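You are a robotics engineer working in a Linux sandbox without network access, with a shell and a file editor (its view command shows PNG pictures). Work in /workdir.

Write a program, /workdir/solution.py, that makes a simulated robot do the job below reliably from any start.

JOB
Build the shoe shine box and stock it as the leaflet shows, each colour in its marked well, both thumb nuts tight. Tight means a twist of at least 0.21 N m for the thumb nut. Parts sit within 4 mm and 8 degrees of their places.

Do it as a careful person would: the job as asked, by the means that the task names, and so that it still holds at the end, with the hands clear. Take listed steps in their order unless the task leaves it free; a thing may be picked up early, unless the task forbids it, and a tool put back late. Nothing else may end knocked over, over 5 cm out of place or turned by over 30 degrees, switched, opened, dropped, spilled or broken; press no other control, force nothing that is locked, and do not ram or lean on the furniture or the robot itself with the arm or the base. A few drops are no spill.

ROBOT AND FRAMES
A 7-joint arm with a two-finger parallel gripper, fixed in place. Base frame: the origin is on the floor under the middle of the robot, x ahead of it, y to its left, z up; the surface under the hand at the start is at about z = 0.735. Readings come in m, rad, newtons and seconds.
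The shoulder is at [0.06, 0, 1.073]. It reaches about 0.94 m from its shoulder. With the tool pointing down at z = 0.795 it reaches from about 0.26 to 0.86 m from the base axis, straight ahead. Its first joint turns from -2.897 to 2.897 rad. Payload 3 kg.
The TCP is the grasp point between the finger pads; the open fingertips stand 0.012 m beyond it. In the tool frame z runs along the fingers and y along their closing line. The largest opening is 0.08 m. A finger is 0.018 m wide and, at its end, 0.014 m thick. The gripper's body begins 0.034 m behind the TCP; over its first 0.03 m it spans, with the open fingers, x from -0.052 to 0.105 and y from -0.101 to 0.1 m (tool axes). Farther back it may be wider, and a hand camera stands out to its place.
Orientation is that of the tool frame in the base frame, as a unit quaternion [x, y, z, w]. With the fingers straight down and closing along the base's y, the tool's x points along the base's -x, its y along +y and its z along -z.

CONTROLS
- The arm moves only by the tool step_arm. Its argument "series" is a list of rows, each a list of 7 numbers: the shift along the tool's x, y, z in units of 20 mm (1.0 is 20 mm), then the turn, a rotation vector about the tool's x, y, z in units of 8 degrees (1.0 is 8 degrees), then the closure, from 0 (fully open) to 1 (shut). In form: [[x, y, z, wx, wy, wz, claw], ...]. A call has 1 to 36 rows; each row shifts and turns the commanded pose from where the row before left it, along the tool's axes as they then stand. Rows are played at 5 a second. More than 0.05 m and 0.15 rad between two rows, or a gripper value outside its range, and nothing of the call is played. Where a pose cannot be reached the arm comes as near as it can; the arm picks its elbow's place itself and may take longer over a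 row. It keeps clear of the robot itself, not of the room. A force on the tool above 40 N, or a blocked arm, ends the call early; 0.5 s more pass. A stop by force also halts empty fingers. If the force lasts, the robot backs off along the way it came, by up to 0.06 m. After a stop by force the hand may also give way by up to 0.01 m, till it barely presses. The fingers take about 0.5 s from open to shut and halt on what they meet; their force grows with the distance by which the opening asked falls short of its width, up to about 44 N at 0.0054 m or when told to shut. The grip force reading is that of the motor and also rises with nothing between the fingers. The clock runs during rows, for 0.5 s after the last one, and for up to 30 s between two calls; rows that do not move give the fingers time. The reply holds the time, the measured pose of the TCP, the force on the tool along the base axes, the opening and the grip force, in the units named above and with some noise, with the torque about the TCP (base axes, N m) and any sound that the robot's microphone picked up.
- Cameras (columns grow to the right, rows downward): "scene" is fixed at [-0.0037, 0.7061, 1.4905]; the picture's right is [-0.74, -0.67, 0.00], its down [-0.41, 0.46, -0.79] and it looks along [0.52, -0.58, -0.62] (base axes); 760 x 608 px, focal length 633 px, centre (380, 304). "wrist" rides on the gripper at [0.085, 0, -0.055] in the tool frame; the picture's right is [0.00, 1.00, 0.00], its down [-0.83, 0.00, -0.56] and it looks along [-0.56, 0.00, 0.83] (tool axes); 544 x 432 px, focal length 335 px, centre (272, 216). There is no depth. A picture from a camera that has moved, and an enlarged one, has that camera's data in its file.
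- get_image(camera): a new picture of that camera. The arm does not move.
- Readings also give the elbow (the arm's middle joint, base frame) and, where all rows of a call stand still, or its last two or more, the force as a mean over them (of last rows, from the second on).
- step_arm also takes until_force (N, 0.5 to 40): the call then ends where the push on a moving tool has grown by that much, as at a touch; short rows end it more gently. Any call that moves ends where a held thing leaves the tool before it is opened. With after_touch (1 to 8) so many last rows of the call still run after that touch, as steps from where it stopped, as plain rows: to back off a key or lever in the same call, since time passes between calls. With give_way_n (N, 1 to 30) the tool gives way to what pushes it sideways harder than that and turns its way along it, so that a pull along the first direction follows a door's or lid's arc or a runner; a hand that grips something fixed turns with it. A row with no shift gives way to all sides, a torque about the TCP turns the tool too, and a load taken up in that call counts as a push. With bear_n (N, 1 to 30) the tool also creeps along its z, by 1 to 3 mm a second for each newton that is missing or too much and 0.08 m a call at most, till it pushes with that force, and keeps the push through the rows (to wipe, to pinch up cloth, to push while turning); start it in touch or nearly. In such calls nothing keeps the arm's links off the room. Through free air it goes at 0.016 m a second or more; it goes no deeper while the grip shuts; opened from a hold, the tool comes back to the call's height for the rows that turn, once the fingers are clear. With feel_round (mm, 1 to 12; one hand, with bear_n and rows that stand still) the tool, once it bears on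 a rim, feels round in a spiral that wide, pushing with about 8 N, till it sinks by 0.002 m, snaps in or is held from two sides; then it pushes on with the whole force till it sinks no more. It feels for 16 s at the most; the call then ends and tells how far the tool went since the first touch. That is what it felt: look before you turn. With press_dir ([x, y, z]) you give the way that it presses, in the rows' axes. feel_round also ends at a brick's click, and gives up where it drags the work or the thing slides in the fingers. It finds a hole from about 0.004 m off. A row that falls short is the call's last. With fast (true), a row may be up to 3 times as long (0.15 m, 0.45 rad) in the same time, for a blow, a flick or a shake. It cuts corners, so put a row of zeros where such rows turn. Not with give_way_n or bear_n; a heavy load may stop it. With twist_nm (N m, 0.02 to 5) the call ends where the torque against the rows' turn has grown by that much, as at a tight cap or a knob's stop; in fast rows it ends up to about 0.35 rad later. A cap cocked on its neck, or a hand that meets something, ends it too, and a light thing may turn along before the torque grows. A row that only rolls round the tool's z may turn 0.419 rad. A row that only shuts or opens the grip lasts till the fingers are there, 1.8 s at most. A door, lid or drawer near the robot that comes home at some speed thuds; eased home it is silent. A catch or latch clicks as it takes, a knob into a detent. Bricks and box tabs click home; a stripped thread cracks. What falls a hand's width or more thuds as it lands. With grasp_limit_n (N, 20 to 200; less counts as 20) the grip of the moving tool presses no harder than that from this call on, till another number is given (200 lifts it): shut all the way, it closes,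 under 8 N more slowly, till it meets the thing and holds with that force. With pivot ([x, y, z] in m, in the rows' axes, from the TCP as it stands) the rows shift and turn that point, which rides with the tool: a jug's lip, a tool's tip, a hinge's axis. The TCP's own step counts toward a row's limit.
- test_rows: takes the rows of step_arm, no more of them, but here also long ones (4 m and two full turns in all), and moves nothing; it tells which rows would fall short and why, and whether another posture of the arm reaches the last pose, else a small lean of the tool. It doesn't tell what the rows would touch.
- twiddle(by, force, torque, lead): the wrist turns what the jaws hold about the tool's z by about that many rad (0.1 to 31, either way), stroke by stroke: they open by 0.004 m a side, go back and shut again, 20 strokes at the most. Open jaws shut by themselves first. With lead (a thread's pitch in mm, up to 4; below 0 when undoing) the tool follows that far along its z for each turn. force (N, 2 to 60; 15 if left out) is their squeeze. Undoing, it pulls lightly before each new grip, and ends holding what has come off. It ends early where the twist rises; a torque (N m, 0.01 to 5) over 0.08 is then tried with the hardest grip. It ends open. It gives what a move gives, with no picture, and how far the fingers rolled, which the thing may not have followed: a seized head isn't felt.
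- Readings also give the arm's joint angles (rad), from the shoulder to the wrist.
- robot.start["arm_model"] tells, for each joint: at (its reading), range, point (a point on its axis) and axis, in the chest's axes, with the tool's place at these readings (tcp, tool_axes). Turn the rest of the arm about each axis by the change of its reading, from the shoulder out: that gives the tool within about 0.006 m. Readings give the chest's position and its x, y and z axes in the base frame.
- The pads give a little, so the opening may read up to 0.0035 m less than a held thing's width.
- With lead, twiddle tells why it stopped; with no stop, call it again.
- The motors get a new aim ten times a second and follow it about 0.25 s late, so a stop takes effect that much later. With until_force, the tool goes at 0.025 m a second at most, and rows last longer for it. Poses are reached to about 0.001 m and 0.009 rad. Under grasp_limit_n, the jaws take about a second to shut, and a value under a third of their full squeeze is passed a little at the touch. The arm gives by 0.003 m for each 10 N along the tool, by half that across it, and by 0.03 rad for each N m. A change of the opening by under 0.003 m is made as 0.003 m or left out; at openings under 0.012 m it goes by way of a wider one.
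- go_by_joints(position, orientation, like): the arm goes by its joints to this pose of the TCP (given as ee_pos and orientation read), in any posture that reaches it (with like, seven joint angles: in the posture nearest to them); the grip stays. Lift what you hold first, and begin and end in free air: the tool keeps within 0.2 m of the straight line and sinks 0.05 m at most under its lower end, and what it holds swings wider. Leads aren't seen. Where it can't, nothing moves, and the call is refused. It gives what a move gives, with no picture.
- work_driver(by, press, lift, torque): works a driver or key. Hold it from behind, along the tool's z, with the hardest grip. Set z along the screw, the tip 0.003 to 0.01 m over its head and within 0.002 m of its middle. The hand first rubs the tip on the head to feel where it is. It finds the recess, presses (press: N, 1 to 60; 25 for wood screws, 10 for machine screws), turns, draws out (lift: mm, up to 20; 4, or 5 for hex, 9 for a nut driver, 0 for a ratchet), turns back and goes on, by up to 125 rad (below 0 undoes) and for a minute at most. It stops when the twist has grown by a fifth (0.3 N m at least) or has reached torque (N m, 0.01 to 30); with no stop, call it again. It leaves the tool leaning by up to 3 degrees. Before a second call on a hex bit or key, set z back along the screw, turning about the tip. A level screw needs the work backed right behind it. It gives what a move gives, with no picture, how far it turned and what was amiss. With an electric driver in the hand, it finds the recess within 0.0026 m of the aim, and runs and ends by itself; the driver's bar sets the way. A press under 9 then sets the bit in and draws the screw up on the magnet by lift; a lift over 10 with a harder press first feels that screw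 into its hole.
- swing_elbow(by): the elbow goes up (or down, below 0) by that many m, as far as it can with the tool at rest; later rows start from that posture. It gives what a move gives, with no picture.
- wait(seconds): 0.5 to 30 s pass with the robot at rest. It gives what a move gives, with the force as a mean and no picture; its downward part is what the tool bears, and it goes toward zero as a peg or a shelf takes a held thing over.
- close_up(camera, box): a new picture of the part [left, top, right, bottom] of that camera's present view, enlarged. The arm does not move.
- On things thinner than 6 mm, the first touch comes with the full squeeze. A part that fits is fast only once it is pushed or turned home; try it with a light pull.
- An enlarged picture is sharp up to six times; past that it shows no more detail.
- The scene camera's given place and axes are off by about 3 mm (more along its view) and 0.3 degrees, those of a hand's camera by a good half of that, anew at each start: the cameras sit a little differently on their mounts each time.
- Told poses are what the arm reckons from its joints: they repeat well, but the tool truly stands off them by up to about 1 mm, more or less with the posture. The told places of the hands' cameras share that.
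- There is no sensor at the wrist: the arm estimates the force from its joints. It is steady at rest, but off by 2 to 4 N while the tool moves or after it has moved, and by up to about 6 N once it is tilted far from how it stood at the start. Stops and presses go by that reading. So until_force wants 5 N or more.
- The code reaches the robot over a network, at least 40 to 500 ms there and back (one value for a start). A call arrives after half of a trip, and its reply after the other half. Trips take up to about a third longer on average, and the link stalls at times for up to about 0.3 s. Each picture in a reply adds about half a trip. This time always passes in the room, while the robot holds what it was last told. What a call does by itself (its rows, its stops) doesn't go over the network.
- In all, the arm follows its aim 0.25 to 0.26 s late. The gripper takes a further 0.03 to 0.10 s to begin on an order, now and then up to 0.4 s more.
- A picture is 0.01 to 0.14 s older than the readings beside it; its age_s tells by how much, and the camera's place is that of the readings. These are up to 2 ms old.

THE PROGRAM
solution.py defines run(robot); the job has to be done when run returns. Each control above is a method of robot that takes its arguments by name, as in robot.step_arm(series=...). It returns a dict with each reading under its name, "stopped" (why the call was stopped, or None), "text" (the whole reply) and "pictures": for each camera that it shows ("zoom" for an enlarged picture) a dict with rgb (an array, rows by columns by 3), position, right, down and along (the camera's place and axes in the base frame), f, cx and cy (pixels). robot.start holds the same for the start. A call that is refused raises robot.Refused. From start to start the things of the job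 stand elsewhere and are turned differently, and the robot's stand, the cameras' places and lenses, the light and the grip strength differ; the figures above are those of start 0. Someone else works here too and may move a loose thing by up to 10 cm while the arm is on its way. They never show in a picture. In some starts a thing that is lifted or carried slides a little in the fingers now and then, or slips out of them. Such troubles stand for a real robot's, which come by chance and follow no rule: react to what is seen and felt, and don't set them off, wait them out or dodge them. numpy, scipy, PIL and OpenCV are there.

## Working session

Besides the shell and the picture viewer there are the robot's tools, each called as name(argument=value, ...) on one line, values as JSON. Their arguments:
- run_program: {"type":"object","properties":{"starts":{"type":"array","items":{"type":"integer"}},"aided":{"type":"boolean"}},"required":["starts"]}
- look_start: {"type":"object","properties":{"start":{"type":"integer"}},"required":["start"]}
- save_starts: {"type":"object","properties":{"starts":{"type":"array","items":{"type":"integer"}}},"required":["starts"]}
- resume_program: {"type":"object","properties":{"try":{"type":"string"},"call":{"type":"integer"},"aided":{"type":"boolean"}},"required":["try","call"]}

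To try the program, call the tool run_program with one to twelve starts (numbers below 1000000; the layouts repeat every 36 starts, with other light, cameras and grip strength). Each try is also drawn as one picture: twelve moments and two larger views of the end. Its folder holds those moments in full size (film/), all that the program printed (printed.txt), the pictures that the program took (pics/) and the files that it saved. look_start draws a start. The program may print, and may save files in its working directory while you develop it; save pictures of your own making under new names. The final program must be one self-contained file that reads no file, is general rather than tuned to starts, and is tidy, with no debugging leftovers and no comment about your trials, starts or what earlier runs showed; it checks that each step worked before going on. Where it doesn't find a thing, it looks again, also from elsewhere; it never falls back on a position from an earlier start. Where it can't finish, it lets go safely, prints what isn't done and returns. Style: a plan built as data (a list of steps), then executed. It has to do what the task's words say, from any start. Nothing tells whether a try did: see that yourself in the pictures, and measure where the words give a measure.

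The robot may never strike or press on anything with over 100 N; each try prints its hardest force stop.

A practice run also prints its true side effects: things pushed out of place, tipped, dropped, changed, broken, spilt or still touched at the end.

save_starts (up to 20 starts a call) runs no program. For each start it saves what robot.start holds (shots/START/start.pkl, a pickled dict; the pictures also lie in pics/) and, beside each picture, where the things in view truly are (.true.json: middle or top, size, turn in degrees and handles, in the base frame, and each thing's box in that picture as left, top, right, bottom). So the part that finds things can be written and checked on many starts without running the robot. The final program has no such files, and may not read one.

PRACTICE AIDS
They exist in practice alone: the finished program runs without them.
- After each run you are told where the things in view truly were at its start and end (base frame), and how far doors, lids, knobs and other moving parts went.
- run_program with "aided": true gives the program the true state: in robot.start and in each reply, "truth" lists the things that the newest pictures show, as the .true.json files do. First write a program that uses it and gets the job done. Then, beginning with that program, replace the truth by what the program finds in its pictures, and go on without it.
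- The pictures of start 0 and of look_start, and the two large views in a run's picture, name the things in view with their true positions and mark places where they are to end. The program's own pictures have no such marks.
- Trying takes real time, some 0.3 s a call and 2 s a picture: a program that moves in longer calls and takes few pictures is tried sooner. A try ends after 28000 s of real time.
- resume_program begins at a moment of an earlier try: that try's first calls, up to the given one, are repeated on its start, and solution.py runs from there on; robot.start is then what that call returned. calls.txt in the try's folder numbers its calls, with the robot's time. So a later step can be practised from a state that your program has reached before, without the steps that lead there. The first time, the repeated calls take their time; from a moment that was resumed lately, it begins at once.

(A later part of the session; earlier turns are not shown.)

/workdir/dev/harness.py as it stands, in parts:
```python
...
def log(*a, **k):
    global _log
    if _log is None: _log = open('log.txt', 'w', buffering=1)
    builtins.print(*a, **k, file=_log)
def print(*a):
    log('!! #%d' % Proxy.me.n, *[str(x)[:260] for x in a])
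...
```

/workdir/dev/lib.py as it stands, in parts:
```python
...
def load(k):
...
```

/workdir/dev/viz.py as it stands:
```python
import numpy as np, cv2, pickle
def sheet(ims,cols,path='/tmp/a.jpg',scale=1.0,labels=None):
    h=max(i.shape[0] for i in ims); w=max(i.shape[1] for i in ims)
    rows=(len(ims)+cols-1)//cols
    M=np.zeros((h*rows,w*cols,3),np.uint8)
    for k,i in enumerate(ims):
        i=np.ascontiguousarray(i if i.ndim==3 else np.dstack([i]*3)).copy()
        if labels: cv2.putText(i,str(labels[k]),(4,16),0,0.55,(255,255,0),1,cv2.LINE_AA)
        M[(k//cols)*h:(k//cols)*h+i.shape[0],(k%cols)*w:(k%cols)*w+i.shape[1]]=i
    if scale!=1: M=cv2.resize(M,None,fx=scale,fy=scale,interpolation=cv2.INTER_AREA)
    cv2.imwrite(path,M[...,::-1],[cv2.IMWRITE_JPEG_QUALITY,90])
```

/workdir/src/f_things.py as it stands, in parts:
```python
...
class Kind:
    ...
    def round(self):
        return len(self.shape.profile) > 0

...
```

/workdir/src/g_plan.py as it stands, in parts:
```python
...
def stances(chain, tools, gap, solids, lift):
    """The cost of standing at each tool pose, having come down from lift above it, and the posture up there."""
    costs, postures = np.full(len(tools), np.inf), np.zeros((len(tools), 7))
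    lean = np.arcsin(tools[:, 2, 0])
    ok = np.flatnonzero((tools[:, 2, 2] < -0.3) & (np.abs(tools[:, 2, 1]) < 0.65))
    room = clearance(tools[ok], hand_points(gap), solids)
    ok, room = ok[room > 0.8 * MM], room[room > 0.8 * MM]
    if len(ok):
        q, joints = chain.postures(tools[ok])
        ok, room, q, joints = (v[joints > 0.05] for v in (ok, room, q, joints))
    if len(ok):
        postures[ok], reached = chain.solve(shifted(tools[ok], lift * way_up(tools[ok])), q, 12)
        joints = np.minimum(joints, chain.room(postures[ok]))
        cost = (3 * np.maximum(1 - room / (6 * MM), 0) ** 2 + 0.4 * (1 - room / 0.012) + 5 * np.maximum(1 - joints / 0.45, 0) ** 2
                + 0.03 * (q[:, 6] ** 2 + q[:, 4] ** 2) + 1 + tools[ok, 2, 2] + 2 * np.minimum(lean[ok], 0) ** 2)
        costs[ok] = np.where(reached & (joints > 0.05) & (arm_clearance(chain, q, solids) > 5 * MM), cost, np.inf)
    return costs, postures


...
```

```bash
cd /workdir && cat dev/build.sh dev/harness.py dev/lib.py dev/see.py
```

```text
# usage: [RESUME=state] [FIRST=n] [LAST=n] [EXTRA=file] sh dev/build.sh
cd /workdir
( cat src/[a-y]_*.py; echo "RESUME='$RESUME'; FIRST=${FIRST:-0}; LAST=${LAST:-99}"; cat dev/harness.py; [ -n "$EXTRA" ] && cat $EXTRA ) > solution.py
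python -m py_compile solution.py

import pickle, io, time, traceback, builtins
np.set_printoptions(precision=2, suppress=True, linewidth=170)
_log = None
def log(*a, **k):
    global _log
    if _log is None: _log = open('log.txt', 'w', buffering=1)
    builtins.print(*a, **k, file=_log)
def print(*a):
    log('!! #%d' % Proxy.me.n, *[str(x)[:260] for x in a])
def say(*a):
    log(*a); builtins.print(*a)
class Proxy:
    def __init__(s, robot, n): s.r, s.n, s.Refused, s.start, s.known, s.inhand, s.scene = robot, n, robot.Refused, robot.start, [], None, None; Proxy.me = s
    def watch(s, r):
        sc = s.scene
        if 'ee_pos' in r: s.T = pose(r['ee_pos'], Rotation.from_quat(r['orientation']).as_matrix())
        truth = r.get('truth') or []
        if not truth or not hasattr(s, 'T'): return
        for name in {t['name'] for t in truth}:
            new = [t for t in truth if t['name'] == name]; old = [t for t in s.known if t['name'] == name]
            while len(old) < (2 if name in ('thumb nut', 'red side panel', 'green end panel') else 1):
                old.append(dict(name=name, centre=None)); s.known.append(old[-1])
            C = np.array([[0.06 if o['centre'] is None else np.linalg.norm(np.subtract(t['centre'], o['centre'])) for o in old] for t in new])
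            for i, j in zip(*linear_sum_assignment(np.sqrt(C))):
                t, o = new[i], old[j]
                mine = sc and sc.held and sc.held.kind.name.split()[-1] in name and np.linalg.norm(place(s.T @ sc.in_hand, sc.held.kind.shape.middle) - t['centre']) < 0.04
                if mine:
                    c = place(inverse(s.T), t['centre']) / MM
                    if s.inhand is None or np.linalg.norm(c - s.inhand) > 1.8:
                        log('   T #%d held %s in tool %s, believed %s tilt %s' % (s.n, name, c.round(1), (place(sc.in_hand, sc.held.kind.shape.middle) / MM).round(1), t['tilt'])); s.inhand = c
                elif o['centre'] is not None and (C[i, j] > 0.004 or abs(t['tilt'] - o['tilt']) > 6):
                    log('   T #%d %s moved %s -> %s tilt %s -> %s yaw %s -> %s (tcp %s)' % (s.n, name, o['centre'], t['centre'], o['tilt'], t['tilt'], o['yaw'], t['yaw'], s.T[:3, 3].round(2)))
                elif o['centre'] is not None: continue
                o.update(t)
        if not (sc and sc.held): s.inhand = None
    def __getattr__(s, name):
        def f(**k):
            s.n += 1
            r = getattr(s.r, name)(**k)
            s.last = r
            extra = [l[:110] for l in r['text'].split('\n') if l.split(':')[0] not in ('time_s','ee_pos','orientation','ft_force','mean force','moment','finger_gap','grip_force','joint angles','elbow','chest position','chest axes', "joints allow a turn about the tool's z of", 'strokes')]
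            if extra and 'ft_force' in r: log('   #%d %s: %s' % (s.n, name, ' / '.join(extra)), r['ft_force'], r['moment'])
            s.watch(r)
            return r
        return f
for _i, _s in enumerate(PLAN): globals()['STEP%d' % _i] = _s
del _s
def _globals(): return {id(v): k for k, v in globals().items() if isinstance(v, (type, Shape, Kind, Step)) and (not isinstance(v, type) or v.__module__ == __name__)}
def save(obj, name):
    G = _globals()
    class P(pickle.Pickler):
        def persistent_id(s, o): return 'robot' if isinstance(o, Proxy) else G.get(id(o))
    with open(name, 'wb') as f: P(f).dump(obj)
def restore(name, robot):
    class U(pickle.Unpickler):
        def persistent_load(s, k): return robot if k == 'robot' else globals()[k]
    return U(open(name, 'rb')).load()
def show(D): return '[%s | %s]' % (' '.join('%.1f' % v for v in D[:3, 3] / MM), ' '.join('%.2f' % v for v in turn_vector(D[:3, :3]) / DEG))
def wrap(cls, name, after, first=None):
    old = getattr(cls, name)
    def new(self, *a, **k):
        before = (self.fixtures.get(BASE), self.in_hand) if cls is Scene else None
        if first: first(self, *a, **k)
        r = old(self, *a, **k)
        if after: after(self, before, r, *a, **k)
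        return r
    setattr(cls, name, new)
def N(): return Proxy.me.n
def overlay(scene, view, items, tag):
    im = view.rgb.copy()
    for shape, T, bl in items:
        p = carry(T, shape.edges(place(inverse(T), view.eye))[0]); p = p[view.shows(p, bl)]
        for u in view.project(p): cv2.circle(im, (int(u[0] * 16), int(u[1] * 16)), 10, (0, 255, 0), -1, cv2.LINE_AA, 4)
    cv2.imwrite('v%04d_%s.jpg' % (view.n, tag), im[..., ::-1], [cv2.IMWRITE_JPEG_QUALITY, 85])
def _pic(s, b, v, *a):
    v.n = N()
    meta = View.__new__(View); meta.__dict__.update(v.__dict__); meta.rgb = None
    save((meta, s.fixtures, s.things, s.held, s.in_hand, Proxy.me.last.get('truth')), 'p%04d.pkl' % v.n)
wrap(Scene, 'picture', _pic)
def _refit(s, b, f, thing, views, *a, **k):
    log('   #%d refit %s q%.2f n%d %s tilt %.0f' % (N(), thing, f.quality, f.count, show(inverse(thing.pose) @ f.pose), angle_between(f.pose[:3, 2], Z) / DEG))
    for v in views[-2:]: overlay(s, v, [(thing.kind.shape, f.pose, s.blockers(thing))], 'r')
wrap(Scene, 'refit', _refit)
wrap(Scene, 'refit_base', lambda s, b, f, *a: log('   #%d base q%.2f n%d %s' % (N(), f.quality, f.count, show(inverse(b[0]) @ f.pose))))
def _load(s, b, f, views, *a):
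    log('   #%d load q%.2f n%d %s' % (N(), f.quality, f.count, show(inverse(b[1]) @ s.in_hand)))
    overlay(s, views[0], [(s.held.kind.shape, f.pose, []), (BASE, s.base, s.blockers(BASE))], 'l')
wrap(Scene, 'refit_load', _load)
def listing(s): return '; '.join('%s %s' % (t, None if t.pose is None else '%s t%.0f' % ((place(inverse(s.base), t.centre) / MM).round().astype(int), angle_between(t.pose[:3, 2], Z) / DEG)) for t in s.things if not t.step)
wrap(Scene, 'explore', lambda s, *a: log('explored: cpu %.0f' % time.process_time(), 'fixtures', len(s.fixtures), 'mount', show(inverse(s.told_lens) @ s.lens), list(s.marks.values()), '\n   ', listing(s)))
wrap(Scene, 'search', lambda s, b, r, t: log('   #%d found %s at %s tilt %.0f' % (N(), t, t.centre, angle_between(t.pose[:3, 2], Z) / DEG)), lambda s, t: log('   #%d search %s near %s' % (N(), t, t.near)))
wrap(Worker, 'settle', lambda s, b, r, goal, *a: log('   #%d settled %s' % (N(), show(inverse(goal) @ s.arm.tool))))
wrap(Worker, 'stir', lambda s, b, r, d: log('   #%d stirred %s force %s' % (N(), show(inverse(s.scene.base) @ s.scene.load), s.arm.force)))
wrap(Worker, 'take', lambda s, *a: log('   #%d gap %.1f' % (N(), s.arm.gap / MM)),
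     lambda s, t, move, *a: log('   #%d take %s cost %.1f gap %.0f hold %s tool z %s' % (N(), t, move.cost, move.gap / MM, show(move.hold @ spin(np.pi, Y)), move.tool[:3, 2])))
wrap(Worker, 'release', None, lambda s: log('   #%d release at %s force %s' % (N(), show(inverse(s.scene.base) @ s.scene.load), s.arm.force)))
wrap(Worker, 'set_aside', None, lambda s, things: log('!! #%d set aside one of %s' % (N(), [str(t) for t in things])))
wrap(Worker, 'back_off', None, lambda s: save(s, 's%04d.pkl' % N()))
def _attempt(s, step):
    if PLAN.index(step) >= LAST: raise SystemExit
    if Proxy.me.start.get('truth') is not None and PLAN.index(step): s.arm.robot.get_image(camera='scene')
    save(s, 's%04d.pkl' % N())
    log('STEP %d %s %s call %d cpu %.0f' % (PLAN.index(step), s.scene.marks.get(step, ''), step.name, N(), time.process_time()))
wrap(Worker, 'attempt', None, _attempt)
def run(robot):
    robot = Proxy(robot, 0)
    if RESUME:
        worker = restore(RESUME, robot); robot.n = int(RESUME[-8:-4])
    else:
        worker = Worker(Scene(Arm(robot), [Thing(k, p) for k, ps in STOCK.items() for p in ps])); worker.done = set(PLAN[1:FIRST])
    robot.scene = worker.scene
    try: worker.carry_out(PLAN)
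    except SystemExit: pass
    except Exception: log(traceback.format_exc()); builtins.print('CRASH')
    save(worker, 's%04d.pkl' % N())
    say('done', len(worker.done), 'of', len(PLAN))
import sys,pickle,glob,time,os
sys.path.insert(0,'/workdir/dev')
from viz import *
for _f in sorted(glob.glob('/workdir/src/[a-y]_*.py')): exec(compile(open(_f).read(),_f,'exec'))
np.set_printoptions(precision=3,suppress=True,linewidth=170)
def logs():
    return {int(f.split('start')[1].split('/')[0]):f for f in sorted(glob.glob('/workdir/runs/01[0-3]*/log.pkl'))}
def load(k):
    L=pickle.load(open(logs()[k],'rb')); V=[]
    for p in L:
        v=View(p,p['T'],p['gap'],inverse(p['T'])@camera_pose(p)); v.tag=p['tag']; V.append(v)
    truth=[]
    for p in L:
        for t in p['truth'] or []:
            if not any(t['name']==u['name'] and np.allclose(t['centre'],u['centre'],atol=.004) for u in truth): truth.append(t)
    return V,truth
def draw(view,things,blockers=(),scale=1):
    im=cv2.resize(view.rgb,None,fx=scale,fy=scale,interpolation=cv2.INTER_CUBIC)
    for shape,T in things:
        p=carry(T,shape.edges(place(inverse(T),view.eye))[0]); p=p[view.shows(p,blockers)]
        for u in (view.project(p)+.5)*scale-.5: cv2.circle(im,(int(u[0]*16),int(u[1]*16)),12,(0,255,0),-1,cv2.LINE_AA,4)
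    return im
def ortho_img(view,T,xs,ys,z=0):
    P=np.stack(np.broadcast_arrays(xs[None,:],ys[:,None],z),-1)
    px=view.project(carry(T,P.reshape(-1,3)).reshape(P.shape))
    return sample(view.rgb,px)*view.frames(px)[...,None].astype(np.uint8)
def calibrated(k):
    V,truth=load(k)
    b=[t for t in truth if t['name']=='shine box base'][0]
    B=flat(*b['centre'][:2],b['yaw']*DEG)
    C=[v for v in V if v.tag[-1]!='z']
    f,m=calibrate(B,C,[])
    for v in V:
        if v not in C: v.pose=v.pose@m
    return V,truth,f,m
def crop(v,c,things=(),r=0.055,n=200):
    u=v.project(c); h=r*v.f/np.linalg.norm(c-v.eye); s=n/(2*h)
    im=cv2.warpAffine(v.rgb,np.array([[s,0,n/2-s*u[0]],[0,s,n/2-s*u[1]]]),(n,n),flags=cv2.INTER_CUBIC)
    for S,T in things:
        p=carry(T,S.edges(place(inverse(T),v.eye))[0])
        for w in (v.project(p)-u)*s+n/2: cv2.circle(im,(int(w[0]*16),int(w[1]*16)),8,(0,255,0),-1,cv2.LINE_AA,4)
    return im
for _i, _s in enumerate(PLAN): globals()['STEP%d' % _i] = _s
def state(path):
    class U(pickle.Unpickler):
        def persistent_load(s,k): return None if k=='robot' else globals()[k]
    return U(open(path,'rb')).load()
def show(D): return '[%s | %s]' % (' '.join('%.1f' % v for v in D[:3, 3] / MM), ' '.join('%.2f' % v for v in turn_vector(D[:3, :3]) / DEG))
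def rundir(r): return glob.glob('/workdir/runs/'+r.replace('_','_start'))[0]
def pic(r,n):
    d=rundir(r); v,fx,things,held,in_hand,truth=state(f'{d}/p{n:04d}.pkl')
    v.rgb=cv2.imread(glob.glob(f'{d}/pics/{n:03d}_*.png')[0])[...,::-1].copy()
    v.fx,v.things,v.held,v.in_hand,v.truth=fx,things,held,in_hand,truth
    return v
def pics(r): return sorted(int(f[-8:-4]) for f in glob.glob(rundir(r)+'/p*.pkl'))
def worker(r,n):
    ns=[int(f[-8:-4]) for f in glob.glob(rundir(r)+'/s*.pkl')]; n=max(m for m in ns if m<=n)
    return state(f'{rundir(r)}/s{n:04d}.pkl')
import sys,glob; sys.path.insert(0,'/workdir/dev')
from viz import *
# see.py RUN n1 n2 ... [cols=3] [scale=1]
a=sys.argv[1:]; o=dict(x.split('=') for x in a if '=' in x); a=[x for x in a if '=' not in x]
ims=[];lb=[];run=None
for x in a:
    if '_' in x: run=glob.glob('/workdir/runs/'+x.replace('_','_start'))[0]; continue
    f=sorted(glob.glob(f'{run}/v{int(x):04d}_*.jpg'))
    if f: ims.append(cv2.imread(f[-1])[...,::-1]); lb.append(x)
    else: print('no',x)
sheet(ims,int(o.get('cols',3)),scale=float(o.get('scale',1)),labels=lb)
```

View /workdir/start0/pics/000_scene.png

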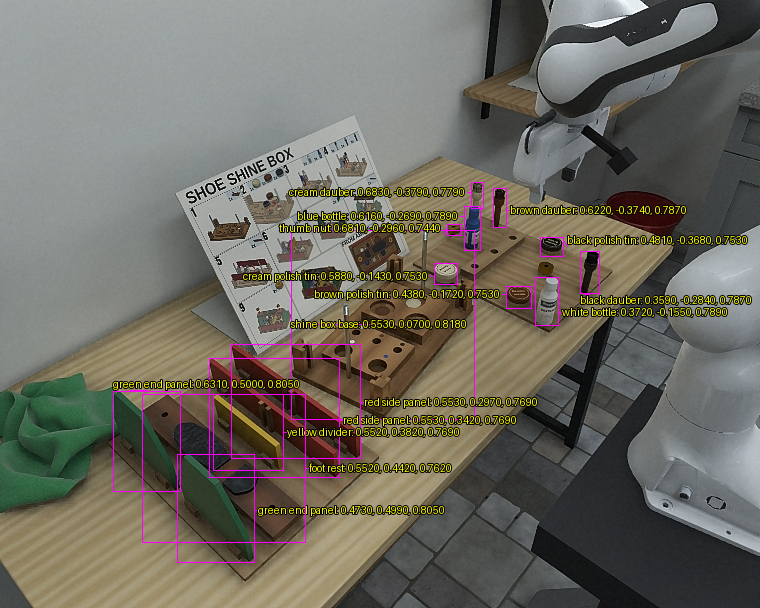

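```bash
cd /workdir && ls runs | tail -30 && ls shots | tr '\n' ' ' && grep -n '!!\|search\|found' runs/025_start6/log.txt | head -40; grep -n '!!\|search\|found' runs/025_start14/log.txt | head -30; df -h /workdir | tail -1; du -sh runs
```

```text
012_start0
013_start0
014_start0
015_start0
016_start0
016_start2
016_start3
017_start0
017_start3
018_start0
019_start0
020_start0
021_start0
021_start3
021_start5
022_start0
023_start0
024_start0
025_start0
025_start12
025_start14
025_start16
025_start17
025_start18
025_start3
025_start4
025_start5
025_start6
025_start8
025_start9
0 1 10 11 12 13 14 15 16 17 18 19 2 20 21 22 23 24 25 26 27 28 29 3 30 31 32 33 34 35 4 5 6 7 8 9 60:!! #152 set aside one of ['white bottle', 'cream dauber', 'blue bottle', 'yellow thumb nut']
76:!! #190 set aside one of ['white bottle', 'blue bottle', 'yellow thumb nut', 'brown dauber']
91:!! #228 set aside one of ['white bottle', 'yellow thumb nut', 'brown dauber', 'yellow thumb nut']
106:!! #266 set aside one of ['white bottle', 'brown dauber', 'yellow thumb nut', 'yellow thumb nut']
121:!! #304 set aside one of ['white bottle', 'yellow thumb nut', 'yellow thumb nut', 'black dauber']
136:!! #342 set aside one of ['white bottle', 'yellow thumb nut', 'black dauber', 'brown dauber']
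151:!! #380 set aside one of ['white bottle', 'yellow thumb nut', 'black dauber', 'brown dauber']
167:!! #418 set aside one of ['white bottle', 'black dauber', 'brown dauber', 'yellow thumb nut']
182:!! #450 a bottle into its well: there is no way to take the white bottle
184:!! #458 set aside one of ['white bottle', 'brown dauber', 'yellow thumb nut', 'blue bottle']
199:!! #496 set aside one of ['white bottle', 'yellow thumb nut', 'blue bottle', 'black dauber']
208:!! #514 a bottle into its well: the yellow thumb nut is not where it was
210:!! #523 set aside one of ['white bottle', 'yellow thumb nut', 'blue bottle', 'black dauber']
213:   #535 search yellow thumb nut near [0.7  0.27 0.75]
214:   #544 found yellow thumb nut at [0.69 0.22 0.75] tilt 1
228:!! #576 set aside one of ['white bottle', 'blue bottle', 'black dauber', 'cream dauber']
243:!! #614 set aside one of ['white bottle', 'black dauber', 'cream dauber', 'brown dauber']
259:!! #652 set aside one of ['white bottle', 'cream dauber', 'brown dauber', 'blue bottle']
275:!! #690 set aside one of ['white bottle', 'brown dauber', 'blue bottle', 'yellow thumb nut']
290:!! #728 set aside one of ['white bottle', 'blue bottle', 'yellow thumb nut', 'yellow thumb nut']
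305:!! #766 set aside one of ['white bottle', 'yellow thumb nut', 'yellow thumb nut', 'cream dauber']
321:!! #804 set aside one of ['white bottle', 'yellow thumb nut', 'cream dauber', 'blue bottle']
335:!! #836 a bottle into its well: there is no way to take the white bottle
337:!! #844 set aside one of ['white bottle', 'cream dauber', 'blue bottle', 'black dauber']
353:!! #882 set aside one of ['white bottle', 'blue bottle', 'black dauber', 'yellow thumb nut']
368:!! #920 set aside one of ['white bottle', 'black dauber', 'yellow thumb nut', 'cream dauber']
383:!! #958 set aside one of ['white bottle', 'yellow thumb nut', 'cream dauber', 'yellow thumb nut']
398:!! #996 set aside one of ['white bottle', 'cream dauber', 'yellow thumb nut', 'red side panel']
413:!! #1034 set aside one of ['white bottle', 'yellow thumb nut', 'red side panel', 'black dauber']
429:!! #1072 set aside one of ['white bottle', 'red side panel', 'black dauber', 'brown dauber']
444:!! #1113 set aside one of ['white bottle', 'red side panel', 'black dauber', 'brown dauber']
458:!! #1145 a bottle into its well: there is no way to take the white bottle
460:!! #1153 set aside one of ['white bottle', 'red side panel', 'black dauber', 'brown dauber']
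475:!! #1191 set aside one of ['white bottle', 'red side panel', 'black dauber', 'brown dauber']
490:!! #1229 set aside one of ['white bottle', 'red side panel', 'black dauber', 'brown dauber']
505:!! #1267 set aside one of ['white bottle', 'black dauber', 'brown dauber', 'blue bottle']
520:!! #1305 set aside one of ['white bottle', 'brown dauber', 'blue bottle', 'red side panel']
535:!! #1343 set aside one of ['white bottle', 'blue bottle', 'red side panel', 'red side panel']
550:!! #1381 set aside one of ['white bottle', 'red side panel', 'red side panel', 'black dauber']
565:!! #1423 set aside one of ['white bottle', 'red side panel', 'red side panel', 'black dauber']
80:!! #189 set aside one of ['blue bottle', 'yellow thumb nut', 'yellow thumb nut', 'black dauber']
91:!! #210 a bottle into its well: the yellow thumb nut has left the fingers
93:!! #219 set aside one of ['blue bottle', 'yellow thumb nut', 'black dauber', 'brown dauber']
107:!! #259 set aside one of ['blue bottle', 'black dauber', 'yellow thumb nut', 'brown dauber']
122:!! #297 set aside one of ['blue bottle', 'yellow thumb nut', 'brown dauber', 'cream dauber']
137:!! #335 set aside one of ['blue bottle', 'brown dauber', 'cream dauber', 'black dauber']
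151:!! #360 a bottle into its well: the brown dauber has left the fingers
154:!! #368 set aside one of ['blue bottle', 'cream dauber', 'black dauber', 'red side panel']
169:!! #406 set aside one of ['blue bottle', 'cream dauber', 'black dauber', 'red side panel']
184:!! #444 set aside one of ['blue bottle', 'black dauber', 'cream dauber', 'red side panel']
199:!! #482 set aside one of ['blue bottle', 'cream dauber', 'red side panel', 'red side panel']
215:!! #520 set aside one of ['blue bottle', 'red side panel', 'red side panel', 'yellow thumb nut']
230:!! #548 a bottle into its well: the red side panel has left the fingers
233:!! #557 set aside one of ['blue bottle', 'red side panel', 'yellow thumb nut', 'yellow divider']
252:!! #596 set aside one of ['blue bottle', 'red side panel', 'yellow thumb nut', 'yellow divider']
270:!! #634 set aside one of ['blue bottle', 'red side panel', 'yellow thumb nut', 'yellow divider']
273:   #646 search red side panel near [0.79 0.18 0.78]
274:   #655 found red side panel at [0.79 0.13 0.75] tilt 92
289:!! #693 set aside one of ['blue bottle', 'yellow thumb nut', 'red side panel', 'brown dauber']
304:!! #733 set aside one of ['blue bottle', 'red side panel', 'brown dauber', 'yellow thumb nut']
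320:!! #781 set aside one of ['blue bottle', 'red side panel', 'brown dauber', 'yellow thumb nut']
336:!! #825 set aside one of ['blue bottle', 'red side panel', 'yellow thumb nut', 'brown dauber']
353:!! #869 set aside one of ['blue bottle', 'red side panel', 'brown dauber', 'red side panel']
368:!! #907 a bottle into its well: there is no way to take the blue bottle
370:!! #915 set aside one of ['blue bottle', 'red side panel', 'red side panel', 'yellow thumb nut']
387:!! #965 set aside one of ['blue bottle', 'red side panel', 'red side panel', 'yellow divider']
405:!! #1018 set aside one of ['blue bottle', 'red side panel', 'yellow divider', 'red side panel']
408:!! #1030 a bottle into its well: there is no room to set the red side panel aside
410:!! #1038 set aside one of ['blue bottle', 'red side panel', 'yellow divider', 'red side panel']
413:!! #1050 a bottle into its well: there is no room to set the red side panel aside
/dev/vda        252G  3.5G   78G   5% /
2.1G	runs
```

```bash
cd /workdir && cp -r src /tmp/src_025 && python - <<'E'
import re
s=open('dev/harness.py').read()
s=s.replace("        truth = r.get('truth') or []\n","        truth = [dict(dict(tilt=0, yaw=0), **t) for t in r.get('truth') or []]\n")
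open('dev/harness.py','w').write(s)
s=open('src/g_plan.py').read()
s=s.replace("lean = np.arcsin(tools[:, 2, 0])","lean = np.arcsin(np.clip(tools[:, 2, 0], -1, 1))")
open('src/g_plan.py','w').write(s)
E
cat > /tmp/lay.py <<'E'
import json,glob,numpy as np
for k in range(36):
    T=[]
    for f in glob.glob(f'/workdir/shots/{k}/pics/*.true.json'):
        d=json.load(open(f)); d=d if isinstance(d,list) else d.get('things',d)
        for t in d:
            if not any(t['name']==u['name'] and np.allclose(t['centre'],u['centre'],atol=.004) for u in T): T.append(t)
    b=[t for t in T if t['name']=='shine box base'][0]
    a=np.radians(b['yaw']); R=np.array([[np.cos(a),np.sin(a)],[-np.sin(a),np.cos(a)]])
    out=[]
    for t in T:
        if t.get('tilt',0)>30:
            c=np.array(t['centre']); l=R@(c[:2]-b['centre'][:2])
            out.append('%s t%d b(%d,%d,%d) r%.2f'%(t['name'],t['tilt'],l[0]*1e3,l[1]*1e3,(c[2]-.735)*1e3,np.hypot(c[0]-.06,c[1])))
    print(k,'base',np.round(b['centre'][:2],2),b['yaw'],len(T),out)
E
python /tmp/lay.py
```

```text
0 base [0.55 0.07] -81.0 16 []
1 base [0.37 0.46] -40.0 16 ['cream dauber t85 b(506,48,11) r0.74', 'white bottle t90 b(289,216,15) r0.80']
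2 base [0.51 0.34] -45.0 16 []
3 base [0.51 0.38] -42.0 16 []
4 base [0.5  0.53] -49.0 16 ['white bottle t90 b(200,-131,15) r0.55']
5 base [0.39 0.34] -53.0 16 []
6 base [0.42 0.37] -43.0 16 ['white bottle t90 b(437,198,15) r0.85']
7 base [0.49 0.36] -32.0 16 []
8 base [0.36 0.46] -45.0 16 []
9 base [0.45 0.39] -54.0 16 []
10 base [0.45 0.39] -42.0 16 []
11 base [0.58 0.08] -84.0 16 ['brown dauber t92 b(505,-44,13) r0.68']
12 base [0.4  0.43] -46.0 16 ['blue bottle t70 b(162,29,29) r0.58']
13 base [0.53 0.39] -46.0 16 ['red side panel t90 b(-190,-48,7) r0.58', 'brown dauber t87 b(239,171,11) r0.83']
14 base [0.48 0.31] -46.0 16 ['blue bottle t74 b(170,23,27) r0.59']
15 base [0.4  0.35] -45.0 16 ['white bottle t90 b(175,107,15) r0.62']
16 base [0.41 0.42] -56.0 16 []
17 base [0.47 0.25] -50.0 16 []
18 base [0.48 0.48] -38.0 16 []
19 base [0.51 0.45] -43.0 16 ['blue bottle t90 b(159,138,15) r0.79']
20 base [0.47 0.34] -42.0 16 ['white bottle t90 b(473,177,15) r0.89']
21 base [0.5  0.32] -42.0 16 ['cream dauber t85 b(397,158,11) r0.86', 'blue bottle t86 b(180,-47,25) r0.56']
22 base [0.44 0.39] -49.0 16 []
23 base [0.4  0.41] -47.0 16 []
24 base [0.44 0.31] -42.0 16 ['black dauber t85 b(489,-90,11) r0.69', 'blue bottle t90 b(294,172,15) r0.75']
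25 base [0.38 0.42] -41.0 16 ['blue bottle t90 b(217,191,15) r0.75', 'white bottle t78 b(181,35,24) r0.59']
26 base [0.44 0.4 ] -39.0 16 ['brown dauber t79 b(169,-34,23) r0.56']
27 base [0.4  0.42] -40.0 16 ['white bottle t90 b(167,140,15) r0.70']
28 base [0.49 0.36] -58.0 16 ['white bottle t90 b(503,77,15) r0.77']
29 base [0.3  0.48] -43.0 16 ['white bottle t56 b(219,198,37) r0.71']
30 base [0.51 0.39] -47.0 16 ['thumb nut t32 b(197,-90,11) r0.55']
31 base [0.38 0.46] -34.0 16 []
32 base [0.39 0.5 ] -51.0 16 []
33 base [0.5  0.37] -46.0 16 ['black dauber t85 b(194,205,11) r0.81', 'blue bottle t83 b(168,-31,28) r0.58']
34 base [0.4  0.41] -35.0 16 ['white bottle t90 b(471,-159,15) r0.63']
35 base [0.49 0.39] -44.0 16 ['brown dauber t93 b(504,-43,13) r0.77']
```

```bash
cd /workdir && sed -n 50,62p runs/025_start6/log.txt; sed -n 70,82p runs/025_start14/log.txt; python dev/see.py 025_6 148 151 025_14 185 188 cols=2
```

```text
   #130 load q0.78 n123 [-0.7 -0.2 -0.0 | 0.13 0.02 -0.00]
   #135 load q0.78 n123 [0.0 -0.0 -0.0 | 0.11 -0.04 0.00]
   #135 base q0.72 n761 [-0.0 0.1 0.0 | 0.06 -0.03 0.03]
   #137 load q0.76 n123 [-0.0 0.1 -0.0 | 0.11 0.05 0.00]
   #137 base q0.67 n295 [-0.3 0.4 -0.1 | -0.05 -0.08 -0.00]
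   #140 release at [37.9 -35.6 28.6 | 0.02 0.11 75.00] force [-1.1 -1.5  3.3]
   #145 base q0.71 n747 [0.3 -0.5 0.1 | 0.04 0.08 0.03]
   #145 refit black tin q0.75 n123 [0.0 0.1 -0.9 | 0.89 1.27 0.00] tilt 2
STEP 4 white a bottle into its well call 146 cpu 53
   #152 refit white bottle q0.65 n255 [1.1 2.2 1.0 | 3.76 -1.37 0.00] tilt 90
!! #152 set aside one of ['white bottle', 'cream dauber', 'blue bottle', 'yellow thumb nut']
   #158 refit white bottle q0.66 n255 [-0.2 -0.0 -0.1 | -0.03 0.02 -0.00] tilt 90
   #164 refit cream dauber q0.64 n257 [0.1 -0.1 0.5 | -0.29 -0.10 -0.00] tilt 0
   #168 load q0.55 n111 [0.3 0.7 0.0 | 0.56 -0.01 -0.00]
   #171 load q0.54 n111 [0.0 0.0 0.0 | -0.02 -0.07 0.00]
   #171 base q0.74 n651 [0.3 -0.1 -0.2 | -0.01 -0.01 0.02]
   #173 load q0.60 n109 [-0.2 0.1 0.0 | 0.12 0.05 0.00]
   #173 base q0.78 n486 [-0.1 -0.1 0.1 | -0.11 -0.06 -0.08]
   #177 release at [-88.1 34.4 13.8 | 0.18 0.17 60.38] force [-2.3  1.   3.5]
   #182 base q0.74 n554 [-0.1 -0.1 -0.0 | 0.03 0.02 0.02]
   #182 refit white bottle q0.73 n92 [0.1 -0.3 -0.5 | -0.37 -0.18 0.00] tilt 0
STEP 5 blue a bottle into its well call 183 cpu 58
   #189 refit blue bottle q0.62 n269 [-0.1 -0.4 -0.1 | 0.05 0.16 0.00] tilt 74
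!! #189 set aside one of ['blue bottle', 'yellow thumb nut', 'yellow thumb nut', 'black dauber']
   #195 refit blue bottle q0.61 n268 [0.0 0.1 -0.2 | 0.18 -0.03 -0.00] tilt 74
   #201 refit yellow thumb nut q0.74 n175 [0.0 0.0 -0.1 | 0.23 0.15 -0.02] tilt 0
no 148
no 151
no 185
no 188Traceback (most recent call last):
  File "/workdir/dev/see.py", line 11, in <module>
    sheet(ims,int(o.get('cols',3)),scale=float(o.get('scale',1)),labels=lb)
    ~~~~~^^^^^^^^^^^^^^^^^^^^^^^^^^^^^^^^^^^^^^^^^^^^^^^^^^^^^^^^^^^^^^^^^^
  File "/workdir/dev/viz.py", line 3, in sheet
    h=max(i.shape[0] for i in ims); w=max(i.shape[1] for i in ims)
ValueError: max() iterable argument is empty
```

```bash
cd /workdir && python dev/see.py 025_6 149 152 025_14 186 189 cols=2
```

```text
(no output)
```

View /tmp/a.jpg

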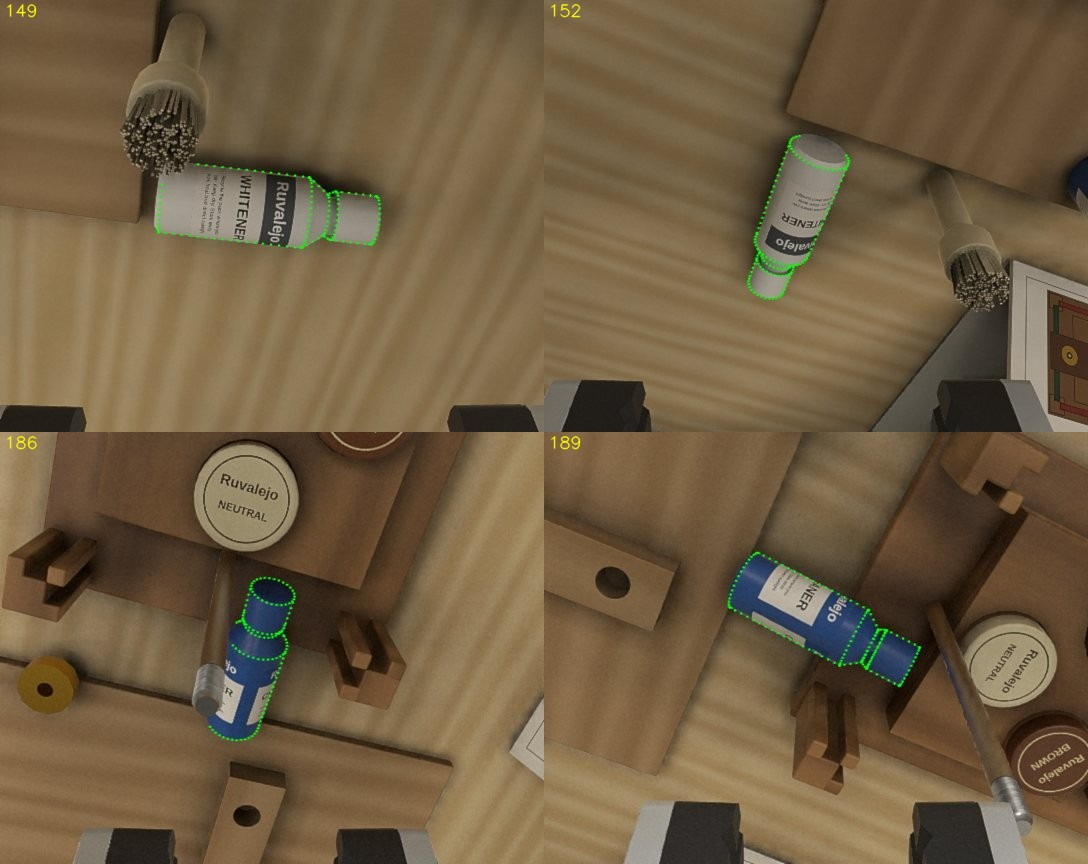

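```bash
cd /workdir && python - <<'E'
import glob,re
import numpy as np
for f in sorted(glob.glob('runs/02[1-5]*/log.txt')):
    prev=None
    for l in open(f):
        m=re.match(r'\s+T #(\d+) held (.*) in tool \[(.*?)\], believed \[(.*?)\] tilt (\S+)',l)
        if m:
            a=np.array(m[3].split(),float); b=np.array(m[4].split(),float)
            if prev and prev[0]==m[2] and int(m[1])-prev[2]<16: print(f[5:17],m[1],m[2],'was',prev[1],'now',a,'bel',b,m[5])
            prev=(m[2],a,int(m[1]))
E
grep -h "left the fingers" runs/025_*/log.txt | head -20; grep -c STEP runs/025_*/log.txt
```

```text
025_start14/ 586 red side panel was [23.2  2.9 14. ] now [27.  -6.3 46.8] bel [23.   2.7 14.2] 90
025_start14/ 587 red side panel was [27.  -6.3 46.8] now [24.2  3.2 13.8] bel [23.   2.7 14.2] 1
025_start14/ 587 red side panel was [24.2  3.2 13.8] now [27.  -6.2 46.9] bel [23.   2.7 14.2] 90
025_start16/ 97 brown polish tin was [ 1.1  0.3 44.3] now [ 1.3  0.3 46.9] bel [ 0.   0.  13.5] 0
025_start16/ 255 white bottle was [ 0.7 -0.4 39.7] now [ 0.4 -0.6 42.1] bel [ 0.2 -0.2 40.2] 0
025_start8/l 138 black polish tin was [-1.   0.3 14. ] now [-0.7  0.3 18.9] bel [-0.7  0.4 13.5] 7
!! #210 a bottle into its well: the yellow thumb nut has left the fingers
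!! #360 a bottle into its well: the brown dauber has left the fingers
!! #548 a bottle into its well: the red side panel has left the fingers
!! #97 a tin into its well: the brown tin has left the fingers
!! #124 a tin into its well: the brown tin has left the fingers
!! #152 a tin into its well: the brown tin has left the fingers
runs/025_start0/log.txt:19
runs/025_start12/log.txt:6
runs/025_start14/log.txt:6
runs/025_start16/log.txt:10
runs/025_start17/log.txt:19
runs/025_start18/log.txt:12
runs/025_start3/log.txt:10
runs/025_start4/log.txt:5
runs/025_start5/log.txt:11
runs/025_start6/log.txt:5
runs/025_start8/log.txt:15
runs/025_start9/log.txt:10
```

```bash
cd /workdir && sed -n 1,60p runs/025_start16/log.txt | cut -c1-220; grep -n "held" runs/025_start8/log.txt runs/025_start16/log.txt| cut -c1-200
```

```text
STEP 0  finding the base and the parts call 0 cpu 2
explored: cpu 37 fixtures 4 mount [0.7 0.6 2.1 | 0.23 -0.08 -0.08] ['cream', 'brown', 'black', 'white', 'blue', 'brown', 'cream', 'black'] 
    black tin [428 193  16] t17; brown tin [239 -29  19] t1; cream tin [163 222  17] t19; blue bottle [275 200  54] t1; white bottle [365 191  54] t1; black dauber [344  66  52] t1; brown dauber [449 -68  44] t0; cream d
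STEP 1 cream a tin into its well call 49 cpu 37
   #55 refit cream tin q0.79 n309 [0.4 0.2 -0.1 | 0.42 -0.56 0.02] tilt 20
   #55 take cream tin cost 3.6 gap 58 hold [-2.7 0.0 23.5 | 0.00 -20.00 0.00] tool z [-0.05  0.03 -1.  ]
   #59 refit cream tin q0.75 n155 [0.6 -0.1 -0.6 | 0.05 -0.39 -0.00] tilt 20
   #59 refit cream tin q0.78 n465 [0.1 -0.1 -0.1 | 0.02 -0.07 0.00] tilt 20
   #61 refit cream tin q0.75 n151 [-0.2 0.0 -0.1 | 0.22 -0.30 -0.00] tilt 20
   #61 refit cream tin q0.77 n616 [0.1 -0.0 -0.2 | 0.06 -0.19 0.00] tilt 20
   T #64 held cream polish tin in tool [ 2.3 -0.2 13.5], believed [ 1.9  0.  13.2] tilt 20
   #65 gap 42.1
   #67 load q0.58 n109 [0.2 0.0 0.1 | 0.24 -0.15 0.00]
   #70 load q0.61 n109 [-0.0 0.1 0.1 | -0.10 -0.11 -0.00]
   #70 base q0.76 n280 [-0.1 -0.1 -0.6 | 0.04 -0.01 0.01]
   #72 load q0.64 n111 [-0.1 -0.1 0.0 | -0.07 -0.36 0.00]
   #72 base q0.76 n176 [0.2 -0.2 0.5 | 0.05 -0.03 -0.02]
   #75 release at [87.8 0.1 30.2 | -0.34 0.11 59.69] force [-0.3 -1.   0.4]
   #80 base q0.75 n281 [-0.0 0.1 -0.3 | 0.02 0.00 0.04]
   #80 refit cream tin q0.92 n124 [-0.9 -0.8 -2.1 | 0.11 0.35 0.00] tilt 1
STEP 2 brown a tin into its well call 81 cpu 43
   #87 refit brown tin q0.71 n304 [-0.3 -0.2 -0.4 | -1.06 0.84 -0.12] tilt 1
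   #87 refit brown tin q0.70 n306 [0.3 0.2 0.0 | 0.63 -1.16 0.00] tilt 0
   #87 take brown tin cost 1.2 gap 58 hold [-0.0 0.0 24.0 | 0.00 -0.00 0.00] tool z [-0.  0. -1.]
   #91 refit brown tin q0.75 n149 [-0.1 -0.1 -1.2 | -0.16 0.59 0.00] tilt 1
   #91 refit brown tin q0.71 n455 [-0.3 -0.0 -0.2 | -0.19 0.69 -0.00] tilt 1
   #93 refit brown tin q0.76 n148 [0.3 -0.2 -0.3 | 0.12 -0.18 -0.00] tilt 1
   #93 refit brown tin q0.72 n604 [-0.1 -0.1 -0.0 | -0.15 0.23 0.00] tilt 1
   T #96 held brown polish tin in tool [ 1.1  0.3 44.3], believed [ 0.   0.  13.5] tilt 0
   #97 step_arm: stopped in row 1: the held thing left the tool; the commanded pose is now the measured one [-2.6, -0.3, 0.2] [-0.19, -0.26, -0.42]
   T #97 held brown polish tin in tool [ 1.3  0.3 46.9], believed [ 0.   0.  13.5] tilt 0
!! #97 a tin into its well: the brown tin has left the fingers
   #100 search brown tin near [0.52 0.21 0.79]
   #109 found brown tin at [0.52 0.21 0.75] tilt 16
   #115 refit brown tin q0.72 n305 [3.7 -2.9 0.3 | -9.94 -14.04 -0.21] tilt 1
   #115 refit brown tin q0.71 n305 [-0.1 0.3 0.0 | 1.08 0.35 0.00] tilt 0
   #115 take brown tin cost 1.2 gap 58 hold [-0.0 0.0 24.0 | 0.00 -0.00 0.00] tool z [-0.  0. -1.]
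   #119 refit brown tin q0.74 n149 [0.4 -0.2 -1.4 | -0.05 0.38 -0.00] tilt 0
   #119 refit brown tin q0.72 n453 [-0.1 -0.1 -0.1 | -0.05 0.36 0.00] tilt 0
   #121 refit brown tin q0.77 n147 [0.2 -0.1 -0.5 | 0.08 0.07 -0.00] tilt 0
   #121 refit brown tin q0.73 n601 [-0.0 -0.1 -0.2 | -0.06 0.22 0.00] tilt 1
   #124 step_arm: stopped in row 7: the held thing left the tool; the commanded pose is now the measured one [-1.5, 1.6, 1.6] [-0.26, -0.26, -0.2]
   T #124 held brown polish tin in tool [ 0.3  0.  44.7], believed [ 0.   0.  13.5] tilt 0
!! #124 a tin into its well: the brown tin has left the fingers
   #127 search brown tin near [0.52 0.21 0.78]
   #136 found brown tin at [0.52 0.21 0.75] tilt 14
   #142 refit brown tin q0.71 n305 [3.7 -1.2 -0.0 | -4.78 -13.70 -1.45] tilt 1
   #142 refit brown tin q0.70 n305 [-0.4 -0.2 0.0 | -0.76 1.21 0.00] tilt 0
   #142 take brown tin cost 1.2 gap 58 hold [-0.0 0.0 24.0 | 0.00 -0.00 0.00] tool z [-0.  0. -1.]
   #146 refit brown tin q0.73 n149 [0.2 -0.2 -1.2 | -0.12 -0.13 0.00] tilt 0
   #146 refit brown tin q0.70 n455 [-0.2 -0.2 -0.1 | -0.43 0.52 -0.00] tilt 1
   #148 refit brown tin q0.74 n148 [0.1 0.1 -0.6 | 0.15 -0.05 0.00] tilt 1
   #148 refit brown tin q0.71 n604 [-0.0 -0.0 -0.4 | -0.19 0.21 -0.00] tilt 1
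   T #151 held brown polish tin in tool [ 0.1 -0.6 13.9], believed [ 0.   0.  13.5] tilt 0
   #152 step_arm: stopped in row 3: the held thing left the tool; the commanded pose is now the measured one [-0.6, -0.7, 3.1] [-0.06, -0.13, -0.17]
   T #152 brown polish tin moved [0.522, 0.208, 0.784] -> [0.522, 0.209, 0.753] tilt 0 -> 0 yaw -32.0 -> -30.0 (tcp [0.52 0.21 0.84])
!! #152 a tin into its well: the brown tin has left the fingers
   #155 search brown tin near [0.52 0.21 0.82]
   #164 found brown tin at [0.52 0.21 0.75] tilt 1
   #170 refit brown tin q0.72 n305 [-0.7 -0.1 -0.6 | -1.10 2.43 0.00] tilt 1
runs/025_start8/log.txt:12:   T #63 held cream polish tin in tool [-1.3 -0.3 13.8], believed [-1.   0.  13.4] tilt 1
runs/025_start8/log.txt:30:   T #95 held brown polish tin in tool [ 0.3 -0.  13.3], believed [ 0.   0.  13.5] tilt 0
runs/025_start8/log.txt:50:   T #133 held black polish tin in tool [-1.   0.3 14. ], believed [ 0.   0.  13.5] tilt 16
runs/025_start8/log.txt:53:   T #138 held black polish tin in tool [-0.7  0.3 18.9], believed [-0.7  0.4 13.5] tilt 7
runs/025_start8/log.txt:70:   T #167 held white bottle in tool [-0.7 -0.1 39.6], believed [ 0.   0.  40.3] tilt 1
runs/025_start8/log.txt:88:   T #200 held blue bottle in tool [ 6.8  0.6 40.2], believed [ 6.5  0.  39.7] tilt 0
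runs/025_start8/log.txt:106:   T #233 held brown dauber in tool [ 0.6  0.1 24.1], believed [ 0.   0.  24.2] tilt 0
runs/025_start8/log.txt:124:   T #266 held cream dauber in tool [-0.4 -0.5 25.3], believed [ 0.   0.  24.2] tilt 1
runs/025_start8/log.txt:142:   T #299 held black dauber in tool [ 2.6 -0.4 24.2], believed [ 3.7  0.  23.9] tilt 1
runs/025_start8/log.txt:160:   T #332 held red side panel in tool [-41.9   3.1  28.1], believed [-42.3   3.   27.7] tilt 0
runs/025_start8/log.txt:180:   T #370 held red side panel in tool [20.9  2.8 27.1], believed [20.7  3.  26.9] tilt 0
runs/025_start8/log.txt:190:   T #389 held red side panel in tool [24.3  2.7 22.7], believed [19.4  3.3 28.4] tilt 11
runs/025_start8/log.txt:222:   T #439 held yellow divider in tool [21.9 -0.2 27.1], believed [21.  0. 27.] tilt 1
runs/025_start8/log.txt:246:   T #481 held green end panel in tool [15.6 -0.3 54.8], believed [15.4  0.  53.9] tilt 0
runs/025_start8/log.txt:269:   T #539 held green end panel in tool [ 4.5  0.  57.1], believed [ 6.3  0.  55.8] tilt 0
runs/025_start16/log.txt:11:   T #64 held cream polish tin in tool [ 2.3 -0.2 13.5], believed [ 1.9  0.  13.2] tilt 20
runs/025_start16/log.txt:29:   T #96 held brown polish tin in tool [ 1.1  0.3 44.3], believed [ 0.   0.  13.5] tilt 0
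runs/025_start16/log.txt:30:   #97 step_arm: stopped in row 1: the held thing left the tool; the commanded pose is now the measured one [-2.6, -0.3, 0.2] [-0.19, -0.26, -0.42]
runs/025_start16/log.txt:31:   T #97 held brown polish tin in tool [ 1.3  0.3 46.9], believed [ 0.   0.  13.5] tilt 0
runs/025_start16/log.txt:42:   #124 step_arm: stopped in row 7: the held thing left the tool; the commanded pose is now the measured one [-1.5, 1.6, 1.6] [-0.26, -0.26, -0.2]
runs/025_start16/log.txt:43:   T #124 held brown polish tin in tool [ 0.3  0.  44.7], believed [ 0.   0.  13.5] tilt 0
runs/025_start16/log.txt:54:   T #151 held brown polish tin in tool [ 0.1 -0.6 13.9], believed [ 0.   0.  13.5] tilt 0
runs/025_start16/log.txt:55:   #152 step_arm: stopped in row 3: the held thing left the tool; the commanded pose is now the measured one [-0.6, -0.7, 3.1] [-0.06, -0.13, -0.17]
runs/025_start16/log.txt:67:   T #179 held brown polish tin in tool [ 0.8  0.4 13.2], believed [ 0.   0.  13.5] tilt 0
runs/025_start16/log.txt:88:   T #219 held black polish tin in tool [ 0.8  0.1 13.4], believed [ 1.   0.  13.4] tilt 16
runs/025_start16/log.txt:106:   T #251 held white bottle in tool [ 0.7 -0.4 39.7], believed [ 0.   0.  40.3] tilt 0
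runs/025_start16/log.txt:109:   T #255 held white bottle in tool [ 0.4 -0.6 42.1], believed [ 0.2 -0.2 40.2] tilt 0
runs/025_start16/log.txt:126:   T #284 held blue bottle in tool [ 6.1 -0.1 39.3], believed [ 6.5  0.  39.7] tilt 0
runs/025_start16/log.txt:144:   T #317 held brown dauber in tool [-0.1 -0.  24.4], believed [ 0.   0.  24.2] tilt 0
runs/025_start16/log.txt:165:   T #358 held cream dauber in tool [ 1.2 -0.3 25.2], believed [ 0.   0.  24.2] tilt 0
runs/025_start16/log.txt:183:   T #391 held black dauber in tool [ 1.   0.  24.1], believed [ 0.   0.  24.2] tilt 0
```

```bash
cd /workdir && ls runs/025_start16 | grep -v '^[psv]0' ; sed -n 92,100p runs/025_start16/calls.txt | cut -c1-250; sed -n 120,126p runs/025_start16/calls.txt | cut -c1-250;  sed -n 147,154p runs/025_start16/calls.txt | cut -c1-250; sed -n 60,80p runs/025_start16/log.txt | cut -c1-200; python dev/see.py 025_16 93 121 148 176 cols=2
```

```text
calls.txt
film
film.png
log.txt
pics
printed.txt
solution.py
92 168.9 s step_arm
93 169.1 s close_up
94 172.2 s step_arm
95 173.7 s step_arm
96 175.8 s step_arm
97 176.5 s step_arm
98 177.8 s step_arm
99 180.0 s step_arm
100 181.2 s step_arm
120 214.7 s step_arm
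121 214.9 s close_up
122 218.0 s step_arm
123 219.5 s step_arm
124 221.9 s step_arm
125 223.2 s step_arm
126 225.4 s step_arm
147 261.1 s step_arm
148 261.3 s close_up
149 264.4 s step_arm
150 266.4 s step_arm
151 268.6 s step_arm
152 269.8 s step_arm
153 271.1 s step_arm
154 273.0 s step_arm
   #170 refit brown tin q0.72 n305 [-0.7 -0.1 -0.6 | -1.10 2.43 0.00] tilt 1
   #170 refit brown tin q0.71 n306 [0.4 0.2 -0.0 | 0.49 -1.20 0.00] tilt 0
   #170 take brown tin cost 1.2 gap 58 hold [-0.0 0.0 24.0 | 0.00 -0.00 0.00] tool z [-0.  0. -1.]
   #174 refit brown tin q0.75 n149 [-0.0 -0.1 -1.2 | -0.18 0.57 0.00] tilt 1
   #174 refit brown tin q0.72 n454 [-0.3 -0.0 -0.2 | -0.19 0.69 0.00] tilt 1
   #176 refit brown tin q0.75 n147 [0.2 -0.4 -0.2 | 0.15 -0.19 0.00] tilt 1
   #176 refit brown tin q0.72 n604 [-0.1 -0.2 0.0 | -0.18 0.24 0.00] tilt 1
   T #179 held brown polish tin in tool [ 0.8  0.4 13.2], believed [ 0.   0.  13.5] tilt 0
   #180 gap 41.9
   #182 load q0.77 n123 [-0.3 -0.2 0.0 | 0.13 -0.11 0.00]
   #187 load q0.83 n123 [-0.0 0.0 0.0 | 0.13 -0.04 0.00]
   #187 base q0.82 n584 [0.1 0.1 0.0 | 0.03 0.05 -0.05]
   #189 load q0.79 n122 [-0.0 0.0 0.0 | 0.00 -0.05 -0.00]
   #189 base q0.77 n222 [-0.1 -0.1 0.1 | -0.02 0.02 0.05]
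   #192 step_arm: stopped in row 4: the force on the tool changed by as much as was asked; the commanded pose now lies on the ro [-1.6, -0.4, 1.9] [0.08, -0.11, -0.15]
   #192 release at [37.9 35.7 28.0 | -0.21 0.17 104.87] force [-1.6 -0.4  1.9]
   #197 base q0.82 n558 [0.1 0.1 -0.2 | 0.00 -0.01 -0.03]
   #197 refit brown tin q0.66 n125 [-2.6 0.5 2.6 | 1.62 3.50 0.00] tilt 4
   #203 refit brown tin q0.74 n249 [-0.3 -0.1 0.1 | -0.15 1.09 0.15] tilt 1
   #203 refit brown tin q0.73 n248 [0.4 0.0 0.0 | 0.13 -1.18 0.00] tilt 0
   #203 refit brown tin q0.73 n250 [-0.4 -0.1 0.0 | -0.21 1.20 -0.00] tilt 1
```

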